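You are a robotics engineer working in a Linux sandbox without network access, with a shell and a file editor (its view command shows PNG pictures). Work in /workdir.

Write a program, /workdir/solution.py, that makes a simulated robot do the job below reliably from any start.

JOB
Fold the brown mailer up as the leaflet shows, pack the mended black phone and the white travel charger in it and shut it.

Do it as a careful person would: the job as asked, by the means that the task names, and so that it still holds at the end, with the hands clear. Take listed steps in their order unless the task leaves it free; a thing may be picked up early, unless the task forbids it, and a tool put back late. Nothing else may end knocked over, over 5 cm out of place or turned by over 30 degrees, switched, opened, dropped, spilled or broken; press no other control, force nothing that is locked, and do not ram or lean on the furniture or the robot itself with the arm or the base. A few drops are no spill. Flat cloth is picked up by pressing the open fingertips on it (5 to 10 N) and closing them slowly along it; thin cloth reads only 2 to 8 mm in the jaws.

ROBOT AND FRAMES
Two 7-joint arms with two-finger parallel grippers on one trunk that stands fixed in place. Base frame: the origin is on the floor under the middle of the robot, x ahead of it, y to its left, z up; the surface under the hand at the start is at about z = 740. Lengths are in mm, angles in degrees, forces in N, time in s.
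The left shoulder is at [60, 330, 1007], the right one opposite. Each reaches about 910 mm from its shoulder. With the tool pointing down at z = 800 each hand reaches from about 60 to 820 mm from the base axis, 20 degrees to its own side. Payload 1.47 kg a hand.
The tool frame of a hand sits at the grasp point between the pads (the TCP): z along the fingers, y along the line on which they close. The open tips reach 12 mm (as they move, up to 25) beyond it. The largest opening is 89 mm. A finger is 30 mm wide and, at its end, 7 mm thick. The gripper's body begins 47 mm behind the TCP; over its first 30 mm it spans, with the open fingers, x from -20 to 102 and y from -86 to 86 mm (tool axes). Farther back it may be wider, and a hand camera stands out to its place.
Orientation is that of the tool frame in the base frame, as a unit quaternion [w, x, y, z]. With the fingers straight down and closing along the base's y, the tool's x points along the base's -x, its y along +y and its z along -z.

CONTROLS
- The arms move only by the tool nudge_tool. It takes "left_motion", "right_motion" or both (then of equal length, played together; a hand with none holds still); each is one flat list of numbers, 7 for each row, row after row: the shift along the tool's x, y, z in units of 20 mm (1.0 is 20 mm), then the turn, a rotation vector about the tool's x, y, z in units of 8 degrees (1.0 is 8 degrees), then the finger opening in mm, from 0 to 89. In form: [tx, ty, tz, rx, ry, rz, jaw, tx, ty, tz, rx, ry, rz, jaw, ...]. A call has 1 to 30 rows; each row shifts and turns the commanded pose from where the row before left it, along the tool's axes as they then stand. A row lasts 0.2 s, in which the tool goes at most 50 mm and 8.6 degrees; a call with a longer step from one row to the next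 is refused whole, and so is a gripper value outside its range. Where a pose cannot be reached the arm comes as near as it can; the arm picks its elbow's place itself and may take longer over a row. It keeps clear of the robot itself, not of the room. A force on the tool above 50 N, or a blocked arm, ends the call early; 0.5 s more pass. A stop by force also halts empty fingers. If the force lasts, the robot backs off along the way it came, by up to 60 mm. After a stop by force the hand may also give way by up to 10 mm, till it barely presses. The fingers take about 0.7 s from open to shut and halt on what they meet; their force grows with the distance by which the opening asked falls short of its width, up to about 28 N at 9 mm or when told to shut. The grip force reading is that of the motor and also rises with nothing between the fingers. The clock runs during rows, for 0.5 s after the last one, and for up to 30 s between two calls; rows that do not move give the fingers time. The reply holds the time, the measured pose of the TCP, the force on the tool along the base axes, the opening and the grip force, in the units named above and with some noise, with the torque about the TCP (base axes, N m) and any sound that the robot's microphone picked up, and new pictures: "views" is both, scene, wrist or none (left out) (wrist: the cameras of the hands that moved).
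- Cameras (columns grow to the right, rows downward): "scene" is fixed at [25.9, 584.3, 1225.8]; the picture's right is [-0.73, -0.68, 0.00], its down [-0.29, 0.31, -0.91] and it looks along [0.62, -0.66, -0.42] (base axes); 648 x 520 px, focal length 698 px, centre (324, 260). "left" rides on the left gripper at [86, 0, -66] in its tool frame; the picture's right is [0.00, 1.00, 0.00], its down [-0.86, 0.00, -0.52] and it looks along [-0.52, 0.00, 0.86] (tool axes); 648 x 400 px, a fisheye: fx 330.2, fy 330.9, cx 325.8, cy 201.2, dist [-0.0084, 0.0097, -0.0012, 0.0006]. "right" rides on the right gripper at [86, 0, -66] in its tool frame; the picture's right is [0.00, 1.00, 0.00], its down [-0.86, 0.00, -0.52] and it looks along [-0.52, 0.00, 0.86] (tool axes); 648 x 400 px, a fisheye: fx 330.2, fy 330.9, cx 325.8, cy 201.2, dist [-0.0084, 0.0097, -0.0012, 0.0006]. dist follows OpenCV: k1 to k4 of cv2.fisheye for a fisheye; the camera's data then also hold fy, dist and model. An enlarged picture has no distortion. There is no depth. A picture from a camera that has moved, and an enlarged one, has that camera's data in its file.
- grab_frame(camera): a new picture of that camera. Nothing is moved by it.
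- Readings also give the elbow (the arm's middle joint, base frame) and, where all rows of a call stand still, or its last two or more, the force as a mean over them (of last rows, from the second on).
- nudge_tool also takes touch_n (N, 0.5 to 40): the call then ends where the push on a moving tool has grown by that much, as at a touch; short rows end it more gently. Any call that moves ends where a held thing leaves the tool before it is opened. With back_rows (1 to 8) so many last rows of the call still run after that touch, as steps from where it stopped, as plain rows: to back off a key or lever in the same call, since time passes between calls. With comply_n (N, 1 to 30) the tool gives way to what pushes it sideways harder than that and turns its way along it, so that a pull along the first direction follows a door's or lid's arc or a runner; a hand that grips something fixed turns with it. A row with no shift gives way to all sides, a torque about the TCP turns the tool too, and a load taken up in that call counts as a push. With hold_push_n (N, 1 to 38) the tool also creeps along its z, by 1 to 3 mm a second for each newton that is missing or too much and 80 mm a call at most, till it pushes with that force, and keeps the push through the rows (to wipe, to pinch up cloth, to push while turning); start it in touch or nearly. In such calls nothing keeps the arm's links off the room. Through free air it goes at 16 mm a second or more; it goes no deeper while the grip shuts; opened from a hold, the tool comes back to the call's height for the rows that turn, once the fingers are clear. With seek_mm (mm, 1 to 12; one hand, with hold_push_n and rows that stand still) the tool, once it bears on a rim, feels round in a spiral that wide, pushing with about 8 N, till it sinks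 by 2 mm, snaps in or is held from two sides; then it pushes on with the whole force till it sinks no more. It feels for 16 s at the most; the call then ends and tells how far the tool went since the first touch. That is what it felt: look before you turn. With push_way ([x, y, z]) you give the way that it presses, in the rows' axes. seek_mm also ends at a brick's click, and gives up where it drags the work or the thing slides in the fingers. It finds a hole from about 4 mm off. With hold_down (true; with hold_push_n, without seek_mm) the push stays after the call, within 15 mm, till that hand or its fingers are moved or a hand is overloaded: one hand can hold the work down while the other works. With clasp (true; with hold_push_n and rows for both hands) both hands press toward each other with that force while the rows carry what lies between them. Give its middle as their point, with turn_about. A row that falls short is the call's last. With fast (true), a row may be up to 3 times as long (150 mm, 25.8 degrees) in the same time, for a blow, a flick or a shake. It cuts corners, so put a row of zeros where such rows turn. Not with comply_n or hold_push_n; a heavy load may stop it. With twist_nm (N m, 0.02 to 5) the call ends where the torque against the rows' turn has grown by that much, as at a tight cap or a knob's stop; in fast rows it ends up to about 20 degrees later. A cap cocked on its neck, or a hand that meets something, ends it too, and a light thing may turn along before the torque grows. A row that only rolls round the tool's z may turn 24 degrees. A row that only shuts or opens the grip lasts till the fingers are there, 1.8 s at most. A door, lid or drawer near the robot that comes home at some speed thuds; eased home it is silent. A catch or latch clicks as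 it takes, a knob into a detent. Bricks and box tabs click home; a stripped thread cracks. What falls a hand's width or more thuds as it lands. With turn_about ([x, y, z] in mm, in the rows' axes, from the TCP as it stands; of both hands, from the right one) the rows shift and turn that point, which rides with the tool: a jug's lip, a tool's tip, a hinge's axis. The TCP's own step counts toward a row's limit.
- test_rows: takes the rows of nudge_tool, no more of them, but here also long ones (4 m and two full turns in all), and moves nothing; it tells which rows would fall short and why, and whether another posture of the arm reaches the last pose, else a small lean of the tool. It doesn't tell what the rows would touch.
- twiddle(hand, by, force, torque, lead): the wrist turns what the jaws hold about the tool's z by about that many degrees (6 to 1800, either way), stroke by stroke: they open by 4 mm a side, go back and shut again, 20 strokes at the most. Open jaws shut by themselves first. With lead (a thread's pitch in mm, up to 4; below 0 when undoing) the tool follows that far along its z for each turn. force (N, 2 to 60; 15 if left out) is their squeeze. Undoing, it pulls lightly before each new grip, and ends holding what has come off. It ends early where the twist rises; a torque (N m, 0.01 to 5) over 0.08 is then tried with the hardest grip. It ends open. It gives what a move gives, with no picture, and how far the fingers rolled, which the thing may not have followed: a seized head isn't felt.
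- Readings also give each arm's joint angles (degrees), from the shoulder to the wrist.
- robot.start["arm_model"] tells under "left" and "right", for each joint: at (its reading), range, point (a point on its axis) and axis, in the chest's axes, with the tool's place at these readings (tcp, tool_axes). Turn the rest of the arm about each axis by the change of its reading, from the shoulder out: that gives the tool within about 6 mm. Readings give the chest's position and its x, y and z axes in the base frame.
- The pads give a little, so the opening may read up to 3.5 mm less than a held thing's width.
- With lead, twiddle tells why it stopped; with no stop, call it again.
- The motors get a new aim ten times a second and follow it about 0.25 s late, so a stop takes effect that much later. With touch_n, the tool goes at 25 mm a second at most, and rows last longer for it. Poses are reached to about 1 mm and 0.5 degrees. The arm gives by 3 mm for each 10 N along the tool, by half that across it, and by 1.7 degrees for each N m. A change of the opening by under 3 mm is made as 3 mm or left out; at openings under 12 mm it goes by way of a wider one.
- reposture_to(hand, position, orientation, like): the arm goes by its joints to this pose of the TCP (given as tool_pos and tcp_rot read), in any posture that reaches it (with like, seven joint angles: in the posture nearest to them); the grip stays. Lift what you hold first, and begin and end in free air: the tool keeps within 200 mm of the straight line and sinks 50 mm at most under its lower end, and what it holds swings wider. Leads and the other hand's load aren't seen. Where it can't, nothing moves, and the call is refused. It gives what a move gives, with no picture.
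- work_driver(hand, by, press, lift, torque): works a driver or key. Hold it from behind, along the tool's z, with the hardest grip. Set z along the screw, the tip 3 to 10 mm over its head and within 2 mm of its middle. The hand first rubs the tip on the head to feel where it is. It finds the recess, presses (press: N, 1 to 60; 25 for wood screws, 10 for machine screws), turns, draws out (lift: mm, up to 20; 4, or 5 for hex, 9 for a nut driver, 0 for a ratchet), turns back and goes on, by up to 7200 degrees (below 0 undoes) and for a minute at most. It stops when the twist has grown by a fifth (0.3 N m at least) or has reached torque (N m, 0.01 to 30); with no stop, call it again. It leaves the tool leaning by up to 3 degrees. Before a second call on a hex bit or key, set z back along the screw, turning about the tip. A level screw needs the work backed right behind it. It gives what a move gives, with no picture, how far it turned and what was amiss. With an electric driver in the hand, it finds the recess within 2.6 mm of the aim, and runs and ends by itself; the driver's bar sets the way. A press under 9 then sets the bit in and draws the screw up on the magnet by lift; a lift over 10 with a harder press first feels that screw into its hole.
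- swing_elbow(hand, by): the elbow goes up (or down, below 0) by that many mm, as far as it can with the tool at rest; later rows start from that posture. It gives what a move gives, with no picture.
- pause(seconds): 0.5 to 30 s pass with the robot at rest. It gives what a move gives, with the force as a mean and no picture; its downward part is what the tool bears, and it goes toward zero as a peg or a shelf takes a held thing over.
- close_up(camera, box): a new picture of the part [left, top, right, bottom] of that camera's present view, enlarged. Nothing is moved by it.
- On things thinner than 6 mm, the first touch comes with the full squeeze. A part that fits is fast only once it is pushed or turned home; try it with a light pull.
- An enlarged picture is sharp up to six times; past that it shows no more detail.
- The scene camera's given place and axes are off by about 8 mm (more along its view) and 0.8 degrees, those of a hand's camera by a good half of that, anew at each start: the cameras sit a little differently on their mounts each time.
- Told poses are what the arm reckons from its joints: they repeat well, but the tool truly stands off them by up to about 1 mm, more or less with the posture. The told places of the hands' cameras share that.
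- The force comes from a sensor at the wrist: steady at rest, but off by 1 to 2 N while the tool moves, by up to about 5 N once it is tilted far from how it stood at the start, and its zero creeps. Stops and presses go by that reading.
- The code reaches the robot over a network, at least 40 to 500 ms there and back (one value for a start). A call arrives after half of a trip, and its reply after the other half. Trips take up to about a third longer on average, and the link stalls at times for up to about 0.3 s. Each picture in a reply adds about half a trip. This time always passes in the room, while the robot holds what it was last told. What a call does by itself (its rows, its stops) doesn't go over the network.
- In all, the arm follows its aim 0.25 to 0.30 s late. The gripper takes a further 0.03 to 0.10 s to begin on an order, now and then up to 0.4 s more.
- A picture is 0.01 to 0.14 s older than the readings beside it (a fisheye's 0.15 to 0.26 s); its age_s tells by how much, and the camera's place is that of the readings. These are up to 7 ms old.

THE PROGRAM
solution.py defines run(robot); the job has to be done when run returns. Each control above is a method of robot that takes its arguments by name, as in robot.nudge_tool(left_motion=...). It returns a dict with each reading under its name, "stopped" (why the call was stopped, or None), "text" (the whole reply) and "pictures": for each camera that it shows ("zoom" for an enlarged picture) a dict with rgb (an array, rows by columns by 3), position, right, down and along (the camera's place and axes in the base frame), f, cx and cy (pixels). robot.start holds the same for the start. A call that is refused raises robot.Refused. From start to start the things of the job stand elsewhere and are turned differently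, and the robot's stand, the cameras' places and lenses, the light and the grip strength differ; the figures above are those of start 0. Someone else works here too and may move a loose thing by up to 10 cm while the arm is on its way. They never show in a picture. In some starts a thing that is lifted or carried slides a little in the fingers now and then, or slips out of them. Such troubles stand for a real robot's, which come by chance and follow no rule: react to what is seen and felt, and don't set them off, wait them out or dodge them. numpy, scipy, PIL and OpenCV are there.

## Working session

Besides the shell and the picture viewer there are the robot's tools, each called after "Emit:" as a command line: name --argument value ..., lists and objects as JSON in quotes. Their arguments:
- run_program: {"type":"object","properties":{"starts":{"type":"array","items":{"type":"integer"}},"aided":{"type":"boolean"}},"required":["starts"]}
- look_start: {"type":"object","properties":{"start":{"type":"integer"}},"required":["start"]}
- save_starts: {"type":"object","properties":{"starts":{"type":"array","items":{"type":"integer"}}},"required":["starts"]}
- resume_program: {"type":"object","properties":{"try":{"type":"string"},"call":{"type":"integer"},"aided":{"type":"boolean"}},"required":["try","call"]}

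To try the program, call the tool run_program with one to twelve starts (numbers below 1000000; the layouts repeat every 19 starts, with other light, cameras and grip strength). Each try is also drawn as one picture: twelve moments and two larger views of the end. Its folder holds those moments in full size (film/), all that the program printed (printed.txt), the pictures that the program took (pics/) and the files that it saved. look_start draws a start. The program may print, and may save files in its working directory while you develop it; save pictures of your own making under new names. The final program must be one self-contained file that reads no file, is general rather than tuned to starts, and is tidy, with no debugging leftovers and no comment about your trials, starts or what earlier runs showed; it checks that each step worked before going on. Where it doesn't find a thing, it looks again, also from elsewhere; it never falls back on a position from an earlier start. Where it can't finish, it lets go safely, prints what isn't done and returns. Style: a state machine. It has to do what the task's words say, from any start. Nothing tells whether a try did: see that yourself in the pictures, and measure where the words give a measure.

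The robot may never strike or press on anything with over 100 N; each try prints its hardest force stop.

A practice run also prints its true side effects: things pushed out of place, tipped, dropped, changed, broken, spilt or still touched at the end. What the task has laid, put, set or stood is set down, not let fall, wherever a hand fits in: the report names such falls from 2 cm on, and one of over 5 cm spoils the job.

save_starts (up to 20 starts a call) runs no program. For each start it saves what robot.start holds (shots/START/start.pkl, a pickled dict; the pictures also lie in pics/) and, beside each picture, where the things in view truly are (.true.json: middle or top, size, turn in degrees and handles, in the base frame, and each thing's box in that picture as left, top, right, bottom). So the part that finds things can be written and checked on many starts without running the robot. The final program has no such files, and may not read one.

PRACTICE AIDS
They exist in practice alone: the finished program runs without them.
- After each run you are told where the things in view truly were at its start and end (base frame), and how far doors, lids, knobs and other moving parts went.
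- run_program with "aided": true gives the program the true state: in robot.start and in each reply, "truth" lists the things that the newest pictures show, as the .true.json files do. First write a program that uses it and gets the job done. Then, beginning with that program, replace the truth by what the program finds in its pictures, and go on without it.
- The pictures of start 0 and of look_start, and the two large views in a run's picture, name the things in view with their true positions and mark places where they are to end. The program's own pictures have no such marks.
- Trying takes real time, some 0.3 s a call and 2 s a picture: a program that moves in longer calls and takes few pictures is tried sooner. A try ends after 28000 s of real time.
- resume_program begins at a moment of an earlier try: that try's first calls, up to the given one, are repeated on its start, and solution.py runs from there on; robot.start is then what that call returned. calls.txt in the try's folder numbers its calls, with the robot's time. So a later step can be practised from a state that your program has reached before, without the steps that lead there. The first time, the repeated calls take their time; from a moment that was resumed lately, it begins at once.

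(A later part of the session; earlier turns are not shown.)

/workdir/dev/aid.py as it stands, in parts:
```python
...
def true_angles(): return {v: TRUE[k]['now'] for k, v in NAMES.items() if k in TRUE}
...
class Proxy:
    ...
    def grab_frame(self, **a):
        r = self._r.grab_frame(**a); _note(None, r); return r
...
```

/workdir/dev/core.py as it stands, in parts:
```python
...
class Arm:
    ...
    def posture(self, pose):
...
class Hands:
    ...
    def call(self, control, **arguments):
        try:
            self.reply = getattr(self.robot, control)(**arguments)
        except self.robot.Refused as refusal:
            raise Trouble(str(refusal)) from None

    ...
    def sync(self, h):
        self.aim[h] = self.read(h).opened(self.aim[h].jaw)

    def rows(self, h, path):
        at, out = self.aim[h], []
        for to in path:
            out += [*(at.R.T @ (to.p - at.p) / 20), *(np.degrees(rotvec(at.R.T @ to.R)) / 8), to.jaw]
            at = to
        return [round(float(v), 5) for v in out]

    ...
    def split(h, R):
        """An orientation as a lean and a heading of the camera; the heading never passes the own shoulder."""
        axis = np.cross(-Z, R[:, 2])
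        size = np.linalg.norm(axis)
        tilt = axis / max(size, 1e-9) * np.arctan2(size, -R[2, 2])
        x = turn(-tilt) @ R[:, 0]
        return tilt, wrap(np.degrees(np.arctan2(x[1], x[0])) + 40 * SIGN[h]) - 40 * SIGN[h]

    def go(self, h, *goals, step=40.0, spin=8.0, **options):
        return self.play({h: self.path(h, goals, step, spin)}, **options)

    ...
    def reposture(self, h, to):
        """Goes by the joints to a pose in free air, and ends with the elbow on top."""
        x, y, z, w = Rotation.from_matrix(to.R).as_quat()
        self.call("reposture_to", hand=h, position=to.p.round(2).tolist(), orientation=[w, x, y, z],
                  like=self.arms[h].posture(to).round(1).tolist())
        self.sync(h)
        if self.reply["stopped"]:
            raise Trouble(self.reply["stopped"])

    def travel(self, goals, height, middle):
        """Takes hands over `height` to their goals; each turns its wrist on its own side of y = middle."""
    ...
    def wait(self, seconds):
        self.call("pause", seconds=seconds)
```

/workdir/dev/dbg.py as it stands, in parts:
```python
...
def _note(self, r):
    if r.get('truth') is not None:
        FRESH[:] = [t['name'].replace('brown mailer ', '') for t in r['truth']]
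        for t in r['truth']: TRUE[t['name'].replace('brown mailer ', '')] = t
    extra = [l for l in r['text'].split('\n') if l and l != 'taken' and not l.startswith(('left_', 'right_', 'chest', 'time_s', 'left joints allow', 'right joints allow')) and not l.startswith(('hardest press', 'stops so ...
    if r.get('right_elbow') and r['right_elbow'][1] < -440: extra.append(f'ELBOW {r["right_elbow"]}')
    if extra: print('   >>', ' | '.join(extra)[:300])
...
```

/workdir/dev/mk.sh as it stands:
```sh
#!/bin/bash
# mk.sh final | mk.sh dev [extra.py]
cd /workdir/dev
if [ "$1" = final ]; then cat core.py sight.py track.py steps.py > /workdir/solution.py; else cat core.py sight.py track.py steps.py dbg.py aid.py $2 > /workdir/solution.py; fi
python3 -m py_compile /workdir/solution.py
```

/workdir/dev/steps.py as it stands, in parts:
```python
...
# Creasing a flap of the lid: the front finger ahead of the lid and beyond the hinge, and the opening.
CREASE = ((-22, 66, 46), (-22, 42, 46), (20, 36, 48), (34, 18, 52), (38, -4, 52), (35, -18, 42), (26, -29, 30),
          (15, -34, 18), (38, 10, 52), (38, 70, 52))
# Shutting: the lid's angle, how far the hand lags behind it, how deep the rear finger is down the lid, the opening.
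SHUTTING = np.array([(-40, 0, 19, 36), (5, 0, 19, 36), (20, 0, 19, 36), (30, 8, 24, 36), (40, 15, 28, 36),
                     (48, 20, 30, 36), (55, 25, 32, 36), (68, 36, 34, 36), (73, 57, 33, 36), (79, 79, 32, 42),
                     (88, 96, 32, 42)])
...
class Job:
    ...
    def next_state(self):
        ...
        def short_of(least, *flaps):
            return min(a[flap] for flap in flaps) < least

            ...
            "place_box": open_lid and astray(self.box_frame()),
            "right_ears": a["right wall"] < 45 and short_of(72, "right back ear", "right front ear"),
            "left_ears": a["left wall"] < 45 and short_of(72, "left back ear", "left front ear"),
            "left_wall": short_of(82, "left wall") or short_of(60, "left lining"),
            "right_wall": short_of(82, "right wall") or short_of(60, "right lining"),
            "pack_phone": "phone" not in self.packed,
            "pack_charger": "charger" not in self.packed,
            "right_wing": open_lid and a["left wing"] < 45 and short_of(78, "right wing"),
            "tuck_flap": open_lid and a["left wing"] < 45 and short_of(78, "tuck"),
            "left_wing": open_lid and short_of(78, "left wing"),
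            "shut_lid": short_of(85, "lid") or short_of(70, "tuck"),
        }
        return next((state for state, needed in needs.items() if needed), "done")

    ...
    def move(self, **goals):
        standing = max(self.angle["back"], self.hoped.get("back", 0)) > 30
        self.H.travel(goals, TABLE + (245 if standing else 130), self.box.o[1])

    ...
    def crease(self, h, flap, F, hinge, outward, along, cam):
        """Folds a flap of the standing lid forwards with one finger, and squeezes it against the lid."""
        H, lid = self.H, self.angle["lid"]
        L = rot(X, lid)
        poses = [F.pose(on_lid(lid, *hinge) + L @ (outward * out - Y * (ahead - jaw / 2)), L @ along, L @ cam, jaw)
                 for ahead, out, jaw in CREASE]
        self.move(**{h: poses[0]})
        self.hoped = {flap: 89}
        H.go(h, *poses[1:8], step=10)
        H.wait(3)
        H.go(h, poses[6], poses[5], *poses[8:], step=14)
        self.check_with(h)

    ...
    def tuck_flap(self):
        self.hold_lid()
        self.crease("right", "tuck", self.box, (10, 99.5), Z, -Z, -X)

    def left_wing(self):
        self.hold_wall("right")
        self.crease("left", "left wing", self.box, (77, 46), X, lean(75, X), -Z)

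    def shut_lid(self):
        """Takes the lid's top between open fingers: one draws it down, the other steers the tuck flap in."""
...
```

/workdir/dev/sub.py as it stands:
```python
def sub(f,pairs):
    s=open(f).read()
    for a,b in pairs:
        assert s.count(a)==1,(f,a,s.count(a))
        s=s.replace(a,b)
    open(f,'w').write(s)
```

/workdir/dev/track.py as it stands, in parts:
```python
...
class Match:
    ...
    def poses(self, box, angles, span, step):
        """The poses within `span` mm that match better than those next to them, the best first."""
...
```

```bash
cd /workdir/dev; sed -n 322,390p steps.py; cat mkres.py; cat /tmp/x5.py; cat dbg.py aid.py
```

```text
    def grasp_pose(self, h, T, width, z, jaw):
        cam = X if T.way(X) @ rot(Z, 40 * SIGN[h])[:, 0] > 0 else -X
        return T.pose((0, 0, z), -Z, cam, width).opened(jaw)

    def glance(self, h, name, around, radius):
        return self.sight.thing([self.picture(h)], name, Plan(around[:2] - radius, around[:2] + radius, 1.5))

    def seek(self, name):
        """Looks for a thing from above where it was last seen, then from other places."""
        last = [self.things[name][0].o] if self.things[name] else []
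        for spot in last + [vec(self.edge + 180, y, TABLE) for y in (-330, 330, -80, 80)]:
            h = self.hand_for(spot)
            at = vec(min(spot[0], 600), spot[1] - 50 * SIGN[h], TABLE + 250)
            self.move(**{h: Pose(at, tool_axes(-Z, -SIGN[h] * Y), 89), OTHER[h]: self.perch(OTHER[h], out=330)})
            seen = self.glance(h, name, spot, 220)
            if seen:
                return seen
        raise Trouble(f"the {name} is nowhere to be seen")

    def hover(self, name):
        """Brings a hand right over a thing, and returns the hand."""
        seen = self.things[name]
        for _ in range(4):
            T, width = self.things[name] = seen or self.seek(name)
            h = self.hand_for(T.o)
            self.move(**{h: self.grasp_pose(h, T, width, 75, 89)})
            seen = self.glance(h, name, T.o, 130)
            if seen and np.linalg.norm(seen[0].o - T.o) < 15:
                self.things[name] = seen
                return h
        raise Trouble(f"the {name} cannot be made out")

    def take(self, h, name):
        H, (T, width) = self.H, self.things[name]
        H.go(h, self.grasp_pose(h, T, width, 36, width + 30))
        grasp = self.grasp_pose(h, T, width, 7, width + 30)
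        if H.go(h, grasp.shifted(-6 * Z), step=5, touch_n=5):
            raise Trouble(f"the fingers met the {name} from above")
        H.go(h, grasp)
        if abs(H.grip(h, 0) - width) > 5:
            H.grip(h, width + 30)
            raise Trouble(f"the fingers missed the {name}")
        H.laden = h

    def room(self, name):
        """How clear of the work area the thing would be with its middle at each cell."""
        (T, width), length = self.things[name], THINGS[name][0] + 20
        clear = self.plan.distance(self.work_area())
        body = np.array([(u, v, 0) for u in np.linspace(-length, length, 5) / 2 for v in (-width / 2, width / 2)])
        offsets = self.plan.index(T.o) - self.plan.index(T.world(body))
        return np.min([np.roll(clear, offset, (0, 1)) for offset in offsets], 0)

    def in_the_way(self, name):
        return not self.things[name] or self.room(name)[tuple(self.plan.index(self.things[name][0].o))] < 6

    def clear_area(self):
        """Moves a thing that is in the way to the nearest free place."""
        H, name = self.H, next(filter(self.in_the_way, THINGS))
        self.let_go()
        h = self.hover(name)
        T, width = self.things[name]
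        if self.in_the_way(name):
            away = np.linalg.norm(self.plan.xy - T.o[:2], axis=-1)
            free = self.plan.distance(~ndimage.binary_fill_holes(self.bare))
            lacking = (20 - self.room(name), (115 - free) / 4, 30 - spare_reach(h, self.plan.at(TABLE + 25)),
                       self.plan.xy[..., 0] - self.edge - 370)
            cost = away + 20 * np.maximum(lacking, 0).sum(0)
            shift = vec(*self.plan.xy[np.unravel_index(cost.argmin(), cost.shape)] - T.o[:2], 0)
# mkres.py run look -> python text that rebuilds the Job's state after that look
import sys,pickle,numpy as np
d=pickle.load(open(f'/workdir/runs/{sys.argv[1]}/look{int(sys.argv[2]):02d}.pkl','rb'))
T=d['truth']; things={n:[(t['centre'],t['yaw']) for k,t in T.items() if n in k][0] for n in ('phone','charger')}
print(f'''
def resumed(robot, packed=("phone", "charger"), holder=None, holds=None):
    robot.start["arm_model"] = MODEL; robot.start.setdefault("chest position", [0, 0, 1007])
    _note(None, robot.start); J = Job(Proxy(robot))
    J.box = Frame({[float(x) for x in d['guess'][0]]}, {float(d['guess'][1])}); J.angle = { {k:float(v) for k,v in d['est'].items()} }
    J.edge = {float(d['edge'])}; J.packed = set(packed); J.holder, J.holds = holder, holds
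    J.sight.mount = {{h: np.array(m) for h, m in { {h:[float(x) for x in m] for h,m in d['mount'].items()} }.items()}}
    J.things = {{n: (Frame((*c[:2], TABLE), y + (90 if n == "phone" else 90)), THINGS[n][1]) for n, (c, y) in {things}.items()}}
    return J
''')
print('''
def carry_on(J):
    global Job
    J.survey = lambda: None; Job = lambda robot: J; _run(None)
''')
def run(robot):
    J = resumed45(robot, packed=()); lift = J.H.lift; wait = J.H.wait; push = J.H.push
    J.H.lift = lambda w: (rep(J.H, J.box), lift(w))
    J.H.push = lambda h, *a, **k: (rep(J.H, J.box, 'pre', [h]), push(h, *a, **k), rep(J.H, J.box, 'post', [h]))
    J.H.wait = lambda w: (rep(J.H, J.box, str(J.H.reply['stopped'])[:30]), wait(w))
    try: J.front_wall()
    except Trouble as t: print(t)

np.set_printoptions(precision=1, suppress=True, linewidth=200)
TRUE = {}
FRESH = []
SHOWN = {}
def _note(self, r):
    if r.get('truth') is not None:
        FRESH[:] = [t['name'].replace('brown mailer ', '') for t in r['truth']]
        for t in r['truth']: TRUE[t['name'].replace('brown mailer ', '')] = t
    extra = [l for l in r['text'].split('\n') if l and l != 'taken' and not l.startswith(('left_', 'right_', 'chest', 'time_s', 'left joints allow', 'right joints allow')) and not l.startswith(('hardest press', 'stops so far')) and 'as much as was asked' not in l and 'f, cx and cy' not in l]
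    if r.get('right_elbow') and r['right_elbow'][1] < -440: extra.append(f'ELBOW {r["right_elbow"]}')
    if extra: print('   >>', ' | '.join(extra)[:300])
_call = Hands.call
def _traced(self, control, **a):
    _call(self, control, **a); _note(self, self.reply)
Hands.call = _traced
def true_frame():
    m = TRUE['brown mailer']; yaw = m['yaw']
    a = np.array(m['centre'][:2]); R = rot(Z, yaw)[:2, :2]
    piv = {'back wall': (0, 51.5), 'front wall': (0, -51.5), 'left outer wall': (-88.3, 0), 'right outer wall': (88.3, 0)}
    P = [(np.zeros(2), a)] + [(np.array(v), np.array(TRUE[n]['pivot'][:2])) for n, v in piv.items() if n in FRESH]
    L = np.array([p[0] for p in P]); Wd = np.array([p[1] for p in P])
    if len(P) > 2:
        l, w = L - L.mean(0), Wd - Wd.mean(0)
        y2 = np.degrees(np.arctan2((l[:, 0] * w[:, 1] - l[:, 1] * w[:, 0]).sum(), (l * w).sum()))
        yaw += .5 * np.clip(wrap(y2 - yaw), -.9, .9)
    o = (Wd - L @ rot(Z, yaw)[:2, :2].T).mean(0)
    return Frame([*o, 740], yaw)
def angles(tag=''):
    m = TRUE['brown mailer']
    short = lambda n: ''.join(w[0] for w in n.split()) if n != 'lid' else n
    print('   ', tag, 'box', m['centre'], m['yaw'], m['tilt'], ' '.join(f"{short(n)}={TRUE[n]['now']:.0f}" for n in sorted(FRESH) if 'now' in TRUE[n] and abs(TRUE[n]['now'] - SHOWN.get(n, 0)) > 1.9))
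    for n in FRESH:
        if 'now' in TRUE[n] and abs(TRUE[n]['now'] - SHOWN.get(n, 0)) > 1.9: SHOWN[n] = TRUE[n]['now']
def peek(H, cam='scene', tag=''):
    _note(None, H.robot.grab_frame(camera=cam)); angles(tag)
def rep(H, B, tag='', hands=HANDS):
    print(f"[{H.reply['time_s']:.0f}] {tag}", *[f"| {h[0]} tip{B.local(H.read(h).tip)} F{H.force(h) @ B.M} w{H.width(h)}" for h in hands])
def joints(H, h): print('   ', h, np.round(H.reply[h + '_joint angles']))
import pickle
NAMES = {'back wall': 'back', 'front wall': 'front', 'lid': 'lid', 'tuck flap': 'tuck'}
for a, b in (('left', 'right'), ('right', 'left')):
    NAMES.update({f'{a} back ear': f'{b} back ear', f'{a} front ear': f'{b} front ear', f'{a} lid wing': f'{b} wing', f'{a} outer wall': f'{b} wall', f'{a} wall top': f'{b} ridge', f'{a} inner wall': f'{b} lining'})
LOG = [0]; STEP = ['']
def true_angles(): return {v: TRUE[k]['now'] for k, v in NAMES.items() if k in TRUE}
MODEL = {'left': {'at': [44.23, -18.02, -7.76, 118.25, -2.42, 79.71, -142.59], 'range': [[-175.0, 175.0], [-116.0, 118.0], [-175.0, 175.0], [-3.0, 181.0], [-175.0, 175.0], [-95.0, 178.0], [-175.0, 175.0]], 'point': [[60.0, 330.0, 0.0], [60.0, 330.0, 0.0], [-5.0, 393.2, 278.6], [35.4, 363.8, 294.7], [316.6, 153.9, 309.2], [316.6, 153.9, 309.2], [376.9, 107.9, 212.1]], 'axis': [[0.0, 0.0, -1.0], [0.6975, 0.7165, 0.0], [0.2217, -0.2158, -0.9509], [0.5992, 0.7995, -0.0418], [-0.7826, 0.5959, 0.1801], [0.6058, 0.7956, -0.0002], [0.0013, -0.0007, 1.0]], 'slides': [False, False, False, False, False, False, False], 'tcp': [376.7, 108.0, 62.3], 'tool_axes': [[-1.0, -0.0022, 0.0013], [-0.0022, 1.0, 0.0007], [-0.0013, 0.0007, -1.0]]}, 'right': {'at': [-31.52, 24.92, 50.98, 89.62, -19.82, 74.98, -157.99], 'range': [[-175.0, 175.0], [-116.0, 118.0], [-175.0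, 175.0], [-3.0, 181.0], [-175.0, 175.0], [-95.0, 178.0], [-175.0, 175.0]], 'point': [[60.0, -330.0, 0.0], [60.0, -330.0, 0.0], [165.2, -394.5, 265.7], [212.1, -375.4, 251.8], [546.1, -268.6, 233.5], [546.1, -268.6, 233.5], [616.6, -240.0, 136.5]], 'axis': [[0.0, 0.0, 1.0], [0.5228, 0.8525, 0.0], [0.3592, -0.2202, 0.9069], [-0.2716, 0.905, 0.3273], [0.8953, 0.3624, -0.2592], [-0.3752, 0.9269, -0.0001], [0.0001, -0.0001, -1.0]], 'slides': [False, False, False, False, False, False, False], 'tcp': [616.6, -240.1, -13.3], 'tool_axes': [[-1.0, -0.0005, -0.0001], [-0.0005, 1.0, -0.0001], [0.0001, -0.0001, -1.0]]}}
SEEN = []
def log(J, tag):
    B = true_frame() if 'brown mailer' in TRUE else J.box
    pickle.dump(dict(tag=tag, step=STEP[0], views=SEEN[:], box=(B.o, B.yaw), guess=(J.box.o, J.box.yaw), angles=true_angles(), est=dict(J.angle), hoped=dict(J.hoped), fresh=[NAMES[k] for k in FRESH if k in NAMES], truth=dict(TRUE), mount=J.sight.mount, edge=J.edge, holder=J.holder, hands={h: (J.H.read(h).p, J.H.read(h).R, J.H.width(h)) for h in HANDS}), open(f'look{LOG[0]:02d}.pkl', 'wb'))
    LOG[0] += 1; SEEN.clear()
def wrap_method(cls, name, after):
    f = getattr(cls, name)
    def g(self, *a, **k):
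        r = f(self, *a, **k); after(self, r, *a); return r
    setattr(cls, name, g)
wrap_method(Job, 'picture', lambda J, v, h: SEEN.append((v.data, h, J.H.read(h).p, J.H.read(h).R, J.H.width(h))))
wrap_method(Job, 'glance', lambda J, r, h, name, *a: (log(J, name), r or print('   glance: no', name)))
wrap_method(Job, 'survey', lambda J, r: (log(J, 'survey'), print('   edge', J.edge, J.box.o[:2], round(J.box.yaw), [t and t[0].o[:2] for t in J.things.values()])))
Q = []
wrap_method(Match, 'fit', lambda M, r, *a: Q.append(round(r[2] * 100)))
_look = Job.look
LINE = []
def short(n): return ''.join(w[0] for w in n.split()) if ' ' in n else n
def traced_look(J, *hands):
    Q.clear(); hoped = [n for n in J.hoped if 'ridge' not in n and 'lining' not in n]; log0 = J.box; before = dict(J.angle), dict(J.hoped)
    try: _look(J, *hands)
    finally:
        s = f'L{LOG[0]}q' + '/'.join(map(str, Q)); T = true_angles()
        if 'brown mailer' in TRUE:
            B = true_frame(); e = B.local(J.box.o)[:2]; y = wrap(J.box.yaw - B.yaw)
            if np.abs(e).max() > 2.5 or abs(y) > 1.3: s += f' ERR{e[0]:.0f},{e[1]:.0f},{y:.1f}'
            hoped += [n for n in T if n not in hoped and n in [NAMES.get(k) for k in FRESH] and abs(T[n] - J.angle[n]) > 10]
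        if np.linalg.norm(J.box.o - log0.o) > 6: s += f' moved{(J.box.o - log0.o)[:2].round()}'
        s += ''.join(f' {short(n)}={J.angle[n]:.0f}' + (f'({T[n]:.0f})' if n in T and abs(T[n] - J.angle[n]) > 4 else '') for n in hoped)
        LINE.append(s); TRUE['before'] = (log0.o, log0.yaw, *before); log(J, 'look')
Job.look = traced_look
def traced_state(name):
    f = getattr(Job, name)
    def g(J):
        STEP[0] = name; t = J.H.reply['time_s']
        try: f(J)
        except Trouble:
            rep(J.H, J.box, 'TROUBLE'); raise
        finally:
            print(f'{t:.0f} {name}:', ' | '.join(LINE)); LINE.clear()
    setattr(Job, name, g)
for n in 'survey recover clear_area drag_blank turn_blank raise_tuck back_wall front_wall place_box right_ears left_ears left_wall right_wall pack_phone pack_charger right_wing tuck_flap left_wing shut_lid'.split(): traced_state(n)
class Proxy:
    def __init__(self, robot): self._r = robot
    def __getattr__(self, k): return getattr(self._r, k)
    def grab_frame(self, **a):
        r = self._r.grab_frame(**a); _note(None, r); return r
_run = run
def run(robot):
    _note(None, robot.start); _run(Proxy(robot))
wrap_method(Job, 'prise', lambda J, r, h, F, *a: LINE.append(f'slid{F.local(r.o)[1]:.1f}'))
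```

```bash
cd /workdir/runs; ls | tail -30; grep -n "grab_frame" 066_start73/calls.txt | tail -30; tail -60 066_start73/printed.txt | cut -c1-220
```

```text
059_start36
060_start38
060_start40
060_start43
060_start44
060_start45
060_start47
060_start50
060_start51
060_start52
060_start53
060_start54
060_start74
061_start45
062_start52
063_start45
064_start52
065_start45
066_start49
066_start57
066_start58
066_start60
066_start61
066_start64
066_start65
066_start66
066_start67
066_start71
066_start73
066_start75
269:269 618.9 s grab_frame
275:275 632.2 s grab_frame
276:276 632.8 s grab_frame
280:280 641.6 s grab_frame
286:286 653.4 s grab_frame
295:295 674.9 s grab_frame
296:296 675.5 s grab_frame
300:300 683.7 s grab_frame
306:306 694.1 s grab_frame
315:315 716.8 s grab_frame
316:316 717.3 s grab_frame
322:322 728.6 s grab_frame
332:332 754.1 s grab_frame
343:343 784.5 s grab_frame
350:350 798.1 s grab_frame
351:351 798.7 s grab_frame
356:356 809.9 s grab_frame
366:366 834.1 s grab_frame
372:372 848.4 s grab_frame
373:373 849.0 s grab_frame
389:389 893.1 s grab_frame
390:390 893.7 s grab_frame
409:409 945.8 s grab_frame
410:410 946.4 s grab_frame
429:429 998.1 s grab_frame
430:430 998.7 s grab_frame
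449:449 1050.8 s grab_frame
450:450 1051.4 s grab_frame
469:469 1103.3 s grab_frame
470:470 1103.9 s grab_frame
   edge 345 [461.1 -73.9] 296 [array([ 588., -312.]), array([570., 270.])]
0 survey: 
23 clear_area: L2q20
57 clear_area: L4q20
87 turn_blank: L5q20
126 raise_tuck: slid-0.8 | L6q18 tuck=29
161 back_wall: L7q20 back=90 lid=-10 tuck=21 lbe=-26 rbe=-28
213 front_wall: slid-5.4 | L8q18 front=80 lfe=-3 rfe=-3
292 place_box: L9q18 | L10q23
331 right_ears: L11q19 rbe=87 rfe=88
381 left_ears: L12q16 | L13q20 | L14q18 lbe=87 lfe=88
   >> heard: click
461 left_wall: slid-1.1 | L15q13 lw=90
   >> heard: click
528 right_wall: L16q14 | L17q19 | slid-0.8 | L18q16 rw=90
618 pack_phone: L19q15 | L21q14 | L22q15
674 pack_charger: L24q16 | L25q14
716 right_wing: L26q15 | L27q15 rw=92
   >> stopped in row 19 (right hand): the held thing left the tool; the commanded pose is now the measured one
754 tuck_flap: L28q13 tuck=92
784 left_wing: L29q11 | L30q10 | L31q11 lw=91
834 shut_lid: L32q12 | L33q9 lid=78 tuck=180(101)
893 shut_lid: L34q9 lid=78 tuck=180(101)
945 shut_lid: L35q9 lid=77 tuck=180(101)
998 shut_lid: L36q10 lid=77 tuck=99
1050 shut_lid: L37q10 lid=77 tuck=99
Not done: shut lid, and the steps after it.
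```

```bash
cd /workdir/runs; ls 066_start73 066_start73/film; sed -n 340,392p 066_start73/calls.txt | tr '\n' ';'; echo; cd /workdir/dev; python3 - <<'E'
import pickle,glob,numpy as np
for run in ['066_start73','066_start64','066_start65','066_start49','066_start57','066_start58','066_start60','066_start61','066_start66','066_start67','066_start71','066_start75']:
    fs=sorted(glob.glob(f'/workdir/runs/{run}/look*.pkl'))
    out=[]
    for f in fs:
        d=pickle.load(open(f,'rb'))
        if d['step']=='shut_lid':
            a=d['angles']; out.append(f[-6:-4]+' '+' '.join(f"{k[:1]+k.split()[-1][:2]}={a[k]:.0f}" for k in ('lid','tuck','left wing','right wing','front','back','left wall','right wall','left lining','right lining')))
    print(run); print('   '+'\n   '.join(out[:3]))
E
```

```text
066_start73:
calls.txt
film
film.png
look00.pkl
look01.pkl
look02.pkl
look03.pkl
look04.pkl
look05.pkl
look06.pkl
look07.pkl
look08.pkl
look09.pkl
look10.pkl
look11.pkl
look12.pkl
look13.pkl
look14.pkl
look15.pkl
look16.pkl
look17.pkl
look18.pkl
look19.pkl
look20.pkl
look21.pkl
look22.pkl
look23.pkl
look24.pkl
look25.pkl
look26.pkl
look27.pkl
look28.pkl
look29.pkl
look30.pkl
look31.pkl
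look32.pkl
look33.pkl
look34.pkl
look35.pkl
look36.pkl
look37.pkl
pics
printed.txt
solution.py

066_start73/film:
00_0s.png
01_41s.png
02_81s.png
03_123s.png
04_177s.png
05_250s.png
06_395s.png
07_543s.png
08_711s.png
09_837s.png
10_983s.png
11_1104s.png
340 778.6 s nudge_tool;341 782.6 s reposture_to;342 784.1 s nudge_tool;343 784.5 s grab_frame;344 787.4 s nudge_tool;345 789.0 s nudge_tool;346 790.8 s nudge_tool;347 793.2 s reposture_to;348 796.2 s reposture_to;349 797.7 s nudge_tool;350 798.1 s grab_frame;351 798.7 s grab_frame;352 803.8 s nudge_tool;353 806.4 s nudge_tool;354 807.9 s nudge_tool;355 809.5 s nudge_tool;356 809.9 s grab_frame;357 812.0 s nudge_tool;358 814.4 s reposture_to;359 816.5 s nudge_tool;360 821.2 s nudge_tool;361 825.1 s pause;362 827.8 s nudge_tool;363 829.5 s nudge_tool;364 832.0 s reposture_to;365 833.6 s nudge_tool;366 834.1 s grab_frame;367 837.4 s nudge_tool;368 839.7 s nudge_tool;369 843.1 s nudge_tool;370 846.5 s reposture_to;371 848.0 s nudge_tool;372 848.4 s grab_frame;373 849.0 s grab_frame;374 852.4 s nudge_tool;375 853.7 s nudge_tool;376 857.0 s reposture_to;377 859.3 s nudge_tool;378 861.0 s nudge_tool;379 862.5 s nudge_tool;380 869.5 s nudge_tool;381 872.0 s nudge_tool;382 874.5 s nudge_tool;383 880.4 s nudge_tool;384 883.7 s nudge_tool;385 885.2 s nudge_tool;386 887.5 s nudge_tool;387 890.5 s reposture_to;388 892.6 s nudge_tool;389 893.1 s grab_frame;390 893.7 s grab_frame;391 898.6 s nudge_tool;392 903.3 s reposture_to;
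066_start73
   32 lli=-12 ttu=90 lwi=90 rwi=93 ffr=90 bba=89 lwa=90 rwa=90 lli=92 rli=87
   33 lli=75 ttu=101 lwi=90 rwi=93 ffr=89 bba=91 lwa=90 rwa=90 lli=92 rli=87
   34 lli=75 ttu=101 lwi=90 rwi=93 ffr=89 bba=91 lwa=90 rwa=90 lli=92 rli=87
066_start64
   32 lli=-12 ttu=90 lwi=90 rwi=94 ffr=90 bba=90 lwa=90 rwa=90 lli=95 rli=89
   33 lli=75 ttu=101 lwi=90 rwi=94 ffr=89 bba=91 lwa=90 rwa=90 lli=95 rli=89
066_start65
   32 lli=-13 ttu=87 lwi=90 rwi=91 ffr=90 bba=89 lwa=90 rwa=90 lli=91 rli=86
   33 lli=91 ttu=89 lwi=90 rwi=91 ffr=89 bba=91 lwa=90 rwa=90 lli=91 rli=86
066_start49
   32 lli=-13 ttu=88 lwi=90 rwi=91 ffr=90 bba=90 lwa=90 rwa=90 lli=91 rli=89
   33 lli=91 ttu=89 lwi=90 rwi=91 ffr=89 bba=91 lwa=90 rwa=90 lli=91 rli=89
066_start57
   30 lli=-12 ttu=87 lwi=90 rwi=90 ffr=90 bba=90 lwa=90 rwa=90 lli=92 rli=90
   31 lli=91 ttu=89 lwi=89 rwi=90 ffr=89 bba=91 lwa=90 rwa=90 lli=92 rli=90
066_start58
   30 lli=-13 ttu=87 lwi=90 rwi=92 ffr=90 bba=90 lwa=90 rwa=90 lli=90 rli=89
   31 lli=91 ttu=88 lwi=90 rwi=92 ffr=89 bba=91 lwa=90 rwa=90 lli=90 rli=89
066_start60
   32 lli=-14 ttu=88 lwi=90 rwi=90 ffr=90 bba=90 lwa=90 rwa=90 lli=91 rli=87
   33 lli=91 ttu=89 lwi=90 rwi=90 ffr=89 bba=91 lwa=90 rwa=90 lli=91 rli=87
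066_start61
   32 lli=-14 ttu=88 lwi=90 rwi=91 ffr=90 bba=90 lwa=90 rwa=90 lli=90 rli=90
   33 lli=91 ttu=89 lwi=90 rwi=91 ffr=89 bba=91 lwa=90 rwa=90 lli=90 rli=90
066_start66
   30 lli=-12 ttu=88 lwi=91 rwi=90 ffr=90 bba=90 lwa=90 rwa=90 lli=92 rli=86
   31 lli=90 ttu=89 lwi=91 rwi=90 ffr=89 bba=91 lwa=90 rwa=90 lli=92 rli=86
066_start67
   33 lli=-13 ttu=88 lwi=90 rwi=91 ffr=90 bba=90 lwa=90 rwa=90 lli=89 rli=90
   34 lli=91 ttu=89 lwi=90 rwi=91 ffr=89 bba=91 lwa=90 rwa=90 lli=89 rli=90
066_start71
   32 lli=-13 ttu=87 lwi=90 rwi=90 ffr=90 bba=89 lwa=90 rwa=90 lli=89 rli=90
   33 lli=91 ttu=88 lwi=90 rwi=90 ffr=89 bba=91 lwa=90 rwa=90 lli=89 rli=90
066_start75
   30 lli=-13 ttu=88 lwi=90 rwi=92 ffr=90 bba=90 lwa=90 rwa=90 lli=92 rli=88
   31 lli=91 ttu=89 lwi=90 rwi=92 ffr=89 bba=91 lwa=90 rwa=90 lli=92 rli=88
```

```bash
cd /workdir/dev; python3 - <<'E'
import pickle,glob,numpy as np
for run in sorted(glob.glob('/workdir/runs/066_*')+glob.glob('/workdir/runs/060_*')+glob.glob('/workdir/runs/05[0-9]_*')):
    fs=sorted(glob.glob(f'{run}/look*.pkl'))
    if len(fs)<25: continue
    last={}; lids=[]
    for f in fs:
        d=pickle.load(open(f,'rb'))
        if d['tag']=='look':
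            last[d['step']]=d['angles']
            if d['step']=='shut_lid': lids.append((round(d['angles']['lid'],1),round(d['angles']['tuck'],1),round(d['angles']['left wing'],1),round(d['angles']['right wing'],1)))
    g=lambda s,k: f"{last[s][k]:5.1f}" if s in last and k in last[s] else '  -  '
    print(run[14:], 'tuck0',g('raise_tuck','tuck'),'back',g('back_wall','back'),'front',g('front_wall','front'),'ear',g('right_ears','right front ear'),'rw',g('right_wing','right wing'),'tuck',g('tuck_flap','tuck'),'lw',g('left_wing','left wing'),lids[:2])
E
```

```text
050_start22 tuck0  27.3 back  90.7 front  86.8 ear  88.9 rw   -   tuck   -   lw   -   []
050_start24 tuck0  27.3 back  89.6 front  79.9 ear  88.5 rw  92.4 tuck  87.8 lw  90.1 [(-11.1, 87.7, 90.1, 92.3), (90.9, 88.7, 90.0, 92.3)]
050_start31 tuck0  27.8 back  90.1 front  83.1 ear  87.7 rw  95.0 tuck  87.5 lw  89.9 [(-12.8, 87.4, 89.9, 94.9), (91.1, 88.4, 89.8, 94.9)]
050_start32 tuck0  27.6 back  90.3 front  86.9 ear  87.2 rw  94.7 tuck  87.6 lw  90.2 [(-11.8, 87.5, 90.2, 94.6), (91.2, 88.4, 90.1, 94.6)]
050_start34 tuck0  28.1 back  89.9 front  88.2 ear  88.6 rw  95.5 tuck  88.4 lw  91.0 [(-11.6, 88.3, 91.0, 95.5), (91.0, 88.6, 90.9, 95.4)]
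050_start55 tuck0  27.8 back  88.7 front  89.9 ear  88.1 rw  95.6 tuck  88.6 lw  91.2 [(-10.7, 88.4, 91.1, 95.6), (90.3, 89.3, 91.1, 95.5)]
058_start20 tuck0  27.8 back  90.2 front  85.9 ear  87.3 rw  93.2 tuck  87.5 lw  89.7 [(-12.6, 87.4, 89.7, 93.1), (91.0, 88.6, 89.7, 93.1)]
058_start23 tuck0  27.9 back  90.0 front  87.4 ear  87.7 rw  93.7 tuck  87.7 lw  90.3 [(-12.5, 87.5, 90.3, 93.7), (91.1, 88.5, 90.3, 93.6)]
058_start27 tuck0  27.8 back  91.4 front  86.8 ear  86.7 rw  92.8 tuck  87.7 lw  89.8 [(-14.1, 87.6, 89.7, 92.7), (91.1, 88.5, 89.7, 92.6)]
058_start29 tuck0  27.6 back  90.9 front  86.0 ear  86.7 rw  92.4 tuck  87.3 lw  89.8 [(-12.8, 87.2, 89.8, 92.3), (90.6, 89.0, 89.8, 92.2)]
058_start37 tuck0  27.3 back  90.8 front  86.8 ear  87.5 rw  92.7 tuck  88.5 lw  90.0 [(-12.9, 88.4, 90.0, 92.6), (90.7, 88.9, 89.9, 92.6)]
058_start41 tuck0  27.5 back  91.3 front  85.3 ear  88.5 rw  91.9 tuck  88.5 lw  90.3 [(-13.4, 88.4, 90.3, 91.8), (91.0, 88.6, 90.3, 91.8)]
060_start38 tuck0  27.5 back  90.6 front   -   ear  89.4 rw  92.4 tuck  87.5 lw  90.2 [(-12.2, 87.4, 90.2, 92.4), (91.1, 88.5, 90.1, 92.3)]
060_start40 tuck0  28.0 back  89.7 front  90.7 ear  86.8 rw  94.6 tuck  88.3 lw  90.0 [(-10.4, 88.2, 89.9, 94.5), (90.5, 89.1, 89.9, 94.5)]
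060_start43 tuck0  28.3 back  89.4 front  88.4 ear  86.3 rw  94.4 tuck  88.5 lw  89.7 [(-12.5, 88.4, 89.7, 94.4), (90.3, 89.3, 89.7, 94.3)]
060_start44 tuck0  27.2 back  90.5 front  86.3 ear  88.7 rw  91.8 tuck  87.4 lw  89.6 [(-12.7, 87.3, 89.5, 91.7), (91.0, 88.6, 89.5, 91.7)]
060_start45 tuck0  27.4 back  91.8 front  87.6 ear  87.1 rw  91.5 tuck  87.3 lw  90.1 [(-14.5, 87.1, 90.1, 91.4), (90.4, 89.2, 90.1, 91.4)]
060_start47 tuck0  27.1 back  90.7 front  88.0 ear  87.9 rw  92.1 tuck  89.5 lw  89.5 [(-12.9, 89.4, 89.4, 92.1), (62.2, 105.6, 89.4, 92.0)]
060_start50 tuck0  27.6 back  91.2 front  84.6 ear  87.4 rw  93.1 tuck  87.9 lw  89.9 [(-13.8, 87.8, 89.9, 93.0), (90.9, 88.7, 89.9, 93.0)]
060_start51 tuck0  26.7 back  89.8 front  87.4 ear  86.9 rw  93.0 tuck  87.5 lw  90.0 [(-11.5, 87.4, 90.0, 92.8), (91.0, 88.6, 89.9, 92.8)]
060_start52 tuck0  28.2 back  88.7 front  89.2 ear  87.3 rw  95.8 tuck  89.6 lw  90.6 [(-10.3, 89.5, 90.5, 95.7), (71.7, 102.9, 90.5, 95.6)]
060_start53 tuck0  28.3 back  90.2 front  88.0 ear  87.1 rw  95.6 tuck  88.9 lw  89.6 [(-12.4, 88.7, 89.6, 95.5), (90.3, 89.3, 89.5, 95.4)]
060_start54 tuck0  27.8 back  89.6 front  89.3 ear  87.4 rw 102.4 tuck   -   lw   -   []
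060_start74 tuck0  27.3 back  89.7 front  86.1 ear  88.1 rw  91.0 tuck  86.9 lw  89.5 [(-11.2, 86.8, 89.5, 90.9), (91.0, 88.6, 89.4, 90.9)]
066_start49 tuck0  28.1 back  90.9 front  80.6 ear  86.9 rw  91.2 tuck  88.1 lw  90.2 [(-12.9, 88.0, 90.2, 91.1), (90.8, 88.8, 90.1, 91.1)]
066_start57 tuck0  27.1 back  90.1 front  80.0 ear  88.8 rw  90.2 tuck  87.4 lw  89.5 [(-12.1, 87.3, 89.5, 90.1), (90.7, 88.9, 89.4, 90.0)]
066_start58 tuck0  26.9 back  91.9 front  80.1 ear  87.9 rw  92.3 tuck  87.0 lw  89.6 [(-13.3, 86.8, 89.6, 92.3), (91.1, 88.5, 89.5, 92.2)]
066_start60 tuck0  27.5 back  91.7 front  81.6 ear  85.7 rw  90.2 tuck  87.7 lw  89.7 [(-14.1, 87.6, 89.7, 90.1), (91.0, 88.7, 89.6, 90.1)]
066_start61 tuck0  28.4 back  91.1 front  80.4 ear  88.7 rw  91.5 tuck  88.1 lw  90.5 [(-13.5, 88.0, 90.5, 91.4), (90.9, 88.7, 90.4, 91.3)]
066_start64 tuck0  28.0 back  90.1 front  81.3 ear  85.7 rw  94.0 tuck  90.5 lw  89.9 [(-12.0, 90.4, 89.9, 93.9), (74.7, 101.4, 89.8, 93.8)]
066_start65 tuck0  27.7 back  90.6 front  81.0 ear  86.2 rw  90.8 tuck  87.1 lw  89.6 [(-12.9, 87.0, 89.6, 90.7), (91.0, 88.6, 89.6, 90.7)]
066_start66 tuck0  27.7 back  89.4 front  80.6 ear  86.3 rw  90.5 tuck  88.3 lw  90.7 [(-11.6, 88.1, 90.7, 90.4), (90.5, 89.2, 90.6, 90.4)]
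066_start67 tuck0  29.0 back  90.8 front  80.7 ear  89.5 rw  91.4 tuck  88.0 lw  90.3 [(-12.9, 87.9, 90.3, 91.3), (90.9, 88.7, 90.2, 91.2)]
066_start71 tuck0  27.6 back  91.6 front  80.8 ear  87.9 rw  90.6 tuck  87.3 lw  90.5 [(-12.9, 87.1, 90.5, 90.5), (91.1, 88.5, 90.5, 90.5)]
066_start73 tuck0  28.1 back  89.7 front  81.5 ear  88.3 rw  92.7 tuck  90.3 lw  90.5 [(-11.6, 90.2, 90.5, 92.6), (75.2, 101.2, 90.4, 92.6)]
066_start75 tuck0  27.7 back  90.8 front  81.5 ear  87.8 rw  91.8 tuck  88.3 lw  90.3 [(-12.7, 88.2, 90.3, 91.7), (90.9, 88.7, 90.2, 91.7)]
```

View /workdir/runs/066_start73/film/11_1104s.png

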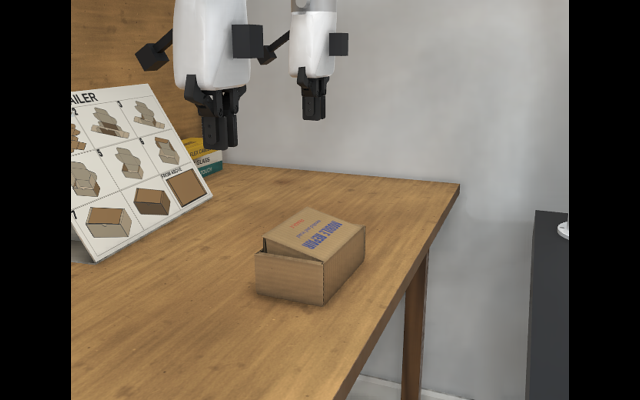

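```bash
cd /workdir/dev; grep -n grab_frame ../runs/066_start64/calls.txt | tail -22 | tr '\n' ';'; echo; tail -22 ../runs/066_start64/printed.txt | cut -c1-250
python3 - <<'E'
from sub import sub
sub('steps.py',[
('''CREASE = ((-22, 66, 46), (-22, 42, 46), (20, 36, 48), (34, 18, 52), (38, -4, 52), (35, -18, 42), (26, -29, 30),
          (15, -34, 18), (38, 10, 52), (38, 70, 52))
''','''CREASE = ((-22, 66, 46), (-22, 42, 46), (20, 36, 48), (34, 18, 52), (38, -4, 52), (35, -18, 42), (26, -29, 30),
          (38, 10, 52), (38, 70, 52))
# The last squeeze. The tuck flap gets less of it: the lid holds only while that flap springs against the front wall.
SQUEEZE = {"right wing": (15, -34, 18), "left wing": (15, -34, 18), "tuck": (20, -32, 24)}
'''),
('''                 for ahead, out, jaw in CREASE]
        self.move(**{h: poses[0]})
        self.hoped = {flap: 89}
        H.go(h, *poses[1:8], step=10)
        H.wait(3)
        H.go(h, poses[6], poses[5], *poses[8:], step=14)
''','''                 for ahead, out, jaw in (*CREASE, SQUEEZE[flap])]
        self.move(**{h: poses[0]})
        self.hoped = {flap: 86}
        H.go(h, *poses[1:7], poses[-1], step=10)
        H.wait(3)
        H.go(h, poses[6], poses[5], *poses[7:9], step=14)
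''')])
sub('core.py',[
('''        self.call("reposture_to", hand=h, position=to.p.round(2).tolist(), orientation=[w, x, y, z],
                  like=self.arms[h].posture(to).round(1).tolist())
        self.sync(h)
''','''        try:
            self.call("reposture_to", hand=h, position=to.p.round(2).tolist(), orientation=[w, x, y, z],
                      like=self.arms[h].posture(to).round(1).tolist())
        except Trouble:
            self.go(h, to)
        self.sync(h)
'''),
('"""Goes by the joints to a pose in free air, and ends with the elbow on top."""','"""Goes to a pose in free air: by the joints, ending with the elbow on top, or failing that by rows."""')])
E
```

```text
301:301 651.5 s grab_frame;310:310 673.4 s grab_frame;311:311 673.8 s grab_frame;317:317 684.3 s grab_frame;327:327 707.6 s grab_frame;338:338 735.4 s grab_frame;345:345 748.5 s grab_frame;346:346 748.9 s grab_frame;351:351 758.5 s grab_frame;361:361 781.5 s grab_frame;367:367 795.0 s grab_frame;368:368 795.4 s grab_frame;384:384 837.3 s grab_frame;385:385 837.7 s grab_frame;388:388 843.8 s grab_frame;389:389 844.1 s grab_frame;392:392 848.5 s grab_frame;393:393 848.9 s grab_frame;396:396 853.4 s grab_frame;397:397 853.8 s grab_frame;400:400 858.2 s grab_frame;401:401 858.6 s grab_frame;
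673 right_wing: L26q9 | L27q10 rw=92
   >> stopped in row 19 (right hand): the held thing left the tool; the commanded pose is now the measured one
707 tuck_flap: L28q9 tuck=89
735 left_wing: L29q11 | L30q10 | L31q12 lw=91
781 shut_lid: L32q9 | L33q8 lid=77 tuck=99
[842] TROUBLE | l tip[151.  -51.5 245.1] F[0.6 0.5 0.1] w13.6 | r tip[-147.9  -58.3  224.6] F[-0.2  0.4  0.3] w13.6
837 shut_lid: 
shut_lid: it found no way there; nothing moved
842 recover: L34q9
[847] TROUBLE | l tip[151.3 -56.  244.3] F[0.9 0.4 0. ] w13.6 | r tip[-148.8  -64.9  225.6] F[-0.4  0.5  0.4] w13.6
844 shut_lid: 
shut_lid: it found no way there; nothing moved
847 recover: L35q9
[851] TROUBLE | l tip[151.1 -56.3 245.2] F[1.  0.1 0.4] w13.6 | r tip[-148.4  -63.7  224.5] F[-0.2  0.7  0.7] w13.6
848 shut_lid: 
shut_lid: it found no way there; nothing moved
851 recover: L36q9
[856] TROUBLE | l tip[151.3 -56.6 245.3] F[1.  0.2 0. ] w13.6 | r tip[-148.4  -63.5  224.7] F[-0.1  0.7  0.4] w13.6
853 shut_lid: 
shut_lid: it found no way there; nothing moved
856 recover: L37q9
Not done: shut lid, and the steps after it.
```

```bash
cd /workdir/dev; python3 mkres.py 066_start73 27 | sed 's/def resumed/def res73/' > /tmp/r1.py; python3 mkres.py 066_start64 33 | sed 's/def resumed/def res64/' > /tmp/r2.py
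cat > /tmp/x6.py <<'E'
def ta(J, tag):
    _note(None, J.robot.grab_frame(camera='scene')); a = true_angles(); print(tag, {k: a.get(k) for k in ('lid', 'tuck', 'left wing', 'right wing', 'front', 'back')})
def run(robot):
    if robot.start['time_s'] < 800:
        J = res73(robot, holder='left', holds='lid'); J.H.aim['left'].jaw = 0
        J.tuck_flap(); ta(J, 'tuck')
        J.left_wing(); ta(J, 'lw')
        J.shut_lid(); ta(J, 'shut'); J.H.wait(20); ta(J, 'later')
    else:
        J = res64(robot)
        try: J.shut_lid()
        except Trouble as t: print(t)
        ta(J, 'shut')
E
cat /tmp/r1.py /tmp/r2.py /tmp/x6.py > /tmp/extra.py; ./mk.sh dev /tmp/extra.py
```

```text
(no output)
```

Emit:
resume_program --try "066_start73" --call 332 --aided true

```text
start 73: the program ran to its end; ended at 916 s after 62 calls; force stops 0; side effects: none; picture: runs/067_start73/film.png
truly, at the start (base frame, mm): brown mailer middle [462.0, -75.0, 741.0], turned -64.0 degrees; mended black phone middle [589.0, -315.0, 748.0], turned -24.0 degrees; brown mailer inside top [466.0, -73.0, 743.0], turned -64.0 degrees; white travel charger middle [571.0, 260.0, 751.0], turned -179.0 degrees; brown mailer left inner wall middle [380.0, 92.0, 741.0], turned to -0.0 degrees (shut 90.0, open 0.0); brown mailer left wall top middle [395.0, 63.0, 741.0], turned to -0.0 degrees (shut 90.0, open 0.0); brown mailer left back ear middle [487.0, 57.0, 741.0], turned to 0.0 degrees (shut 90.0, open 0.0); brown mailer left outer wall middle [409.0, 32.0, 741.0], turned to -0.0 degrees (shut 90.0, open 0.0); brown mailer left lid wing middle [564.0, 86.0, 741.0], turned to 0.0 degrees (shut 90.0, open 0.0); brown mailer left front ear middle [342.0, -14.0, 741.0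], turned to -0.0 degrees (shut 90.0, open 0.0); brown mailer back wall middle [536.0, -38.0, 741.0], turned to -0.0 degrees (shut 90.0, open 0.0); brown mailer lid middle [608.0, -3.0, 741.0], turned to -0.0 degrees (shut 90.0, open 0.0); brown mailer front wall middle [389.0, -111.0, 741.0], turned to 0.0 degrees (shut 90.0, open 0.0); brown mailer tuck flap middle [677.0, 31.0, 741.0], turned to -0.0 degrees (shut 90.0, open 0.0); brown mailer right back ear middle [582.0, -135.0, 741.0], turned to 0.0 degrees (shut 90.0, open 0.0); brown mailer right lid wing middle [652.0, -92.0, 741.0], turned to 0.0 degrees (shut 90.0, open 0.0)
truly, at the end (base frame, mm): brown mailer middle [476.0, 33.0, 741.0], turned 89.0 degrees; brown mailer right wall top middle [478.0, 118.0, 803.0], turned to 87.8 degrees (shut 90.0, open 0.0); brown mailer left wall top middle [475.0, -52.0, 802.0], turned to 92.6 degrees (shut 90.0, open 0.0); brown mailer right lid wing middle [476.0, 110.0, 778.0], turned to 90.4 degrees (shut 90.0, open 0.0); brown mailer left lid wing middle [474.0, -43.0, 778.0], turned to 92.6 degrees (shut 90.0, open 0.0); brown mailer right outer wall middle [478.0, 122.0, 772.0], turned to 89.5 degrees (shut 90.0, open 0.0); brown mailer right inner wall middle [478.0, 115.0, 773.0], turned to 91.6 degrees (shut 90.0, open 0.0); brown mailer left outer wall middle [475.0, -55.0, 772.0], turned to 89.6 degrees (shut 90.0, open 0.0); brown mailer left inner wall middle [475.0, -48.0, 773.0], turned to 86.7 degrees (shut 90.0, open 0.0); brown mailer lid middle [476.0, 33.0, 800.0], turned to 91.1 degrees (shut 90.0, open 0.0); brown mailer front wall middle [528.0, 32.0, 772.0], turned to 89.2 degrees (shut 90.0, open 0.0); brown mailer tuck flap middle [525.0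, 32.0, 771.0], turned to 88.5 degrees (shut 90.0, open 0.0); brown mailer back wall middle [425.0, 34.0, 772.0], turned to 91.2 degrees (shut 90.0, open 0.0); mailer leaflet middle [950.0, -74.0, 873.0], turned -84.0 degrees
truly, parts that move: brown mailer left inner wall turns from 90 (shut) to 0 (open) degrees: -0 at the start, -0 to 109.3 on the way, 86.7 at the end; brown mailer left wall top turns from 90 (shut) to 0 (open) degrees: -0 at the start, -0.5 to 99.2 on the way, 92.6 at the end; brown mailer left back ear turns from 90 (shut) to 0 (open) degrees: 0 at the start, -51 to 151.1 on the way, 89.4 at the end; brown mailer left outer wall turns from 90 (shut) to 0 (open) degrees: -0 at the start, -0 to 90.3 on the way, 89.6 at the end; brown mailer left lid wing turns from 90 (shut) to 0 (open) degrees: 0 at the start, 0 to 160.9 on the way, 92.6 at the end; brown mailer left front ear turns from 90 (shut) to 0 (open) degrees: -0 at the start, -11.7 to 153.4 on the way, 89.4 at the end; brown mailer back wall turns from 90 (shut) to 0 (open) degrees: -0 at the start, -0 to 152.7 on the way, 91.2 at the end; brown mailer lid turns from 90 (shut) to 0 (open) degrees: -0 at the start, -25 to 91.4 on the way, 91.1 at the end
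754 tuck_flap: L0q15 tuck=87
tuck {'lid': -12.0, 'tuck': 83.6, 'left wing': -0.1, 'right wing': 92.7, 'front': 89.5, 'back': 90.0}
779 left_wing: L1q12 | L2q12 | L3q13 lw=91
lw {'lid': -11.6, 'tuck': 83.5, 'left wing': 90.4, 'right wing': 92.6, 'front': 90.0, 'back': 89.4}
830 shut_lid: L4q13 | L5q9 lid=92 tuck=108(88)
shut {'lid': 91.1, 'tuck': 88.5, 'left wing': 90.4, 'right wing': 92.6, 'front': 89.2, 'back': 91.2}
later {'lid': 91.1, 'tuck': 88.5, 'left wing': 90.4, 'right wing': 92.6, 'front': 89.2, 'back': 91.2}
```

```bash
cd /workdir/dev; python3 - <<'E'
from sub import sub
sub('steps.py',[('''open_lid and a["left wing"] < 45 and short_of(78, "tuck")''','''open_lid and a["left wing"] < 45 and short_of(72, "tuck")''')])
E
sed -i 's/^        J.tuck_flap()/        SQUEEZE["tuck"] = (26, -29, 30); J.tuck_flap()/' /tmp/x6.py; cat /tmp/r1.py /tmp/r2.py /tmp/x6.py > /tmp/extra.py; ./mk.sh dev /tmp/extra.py
```

```text
(no output)
```

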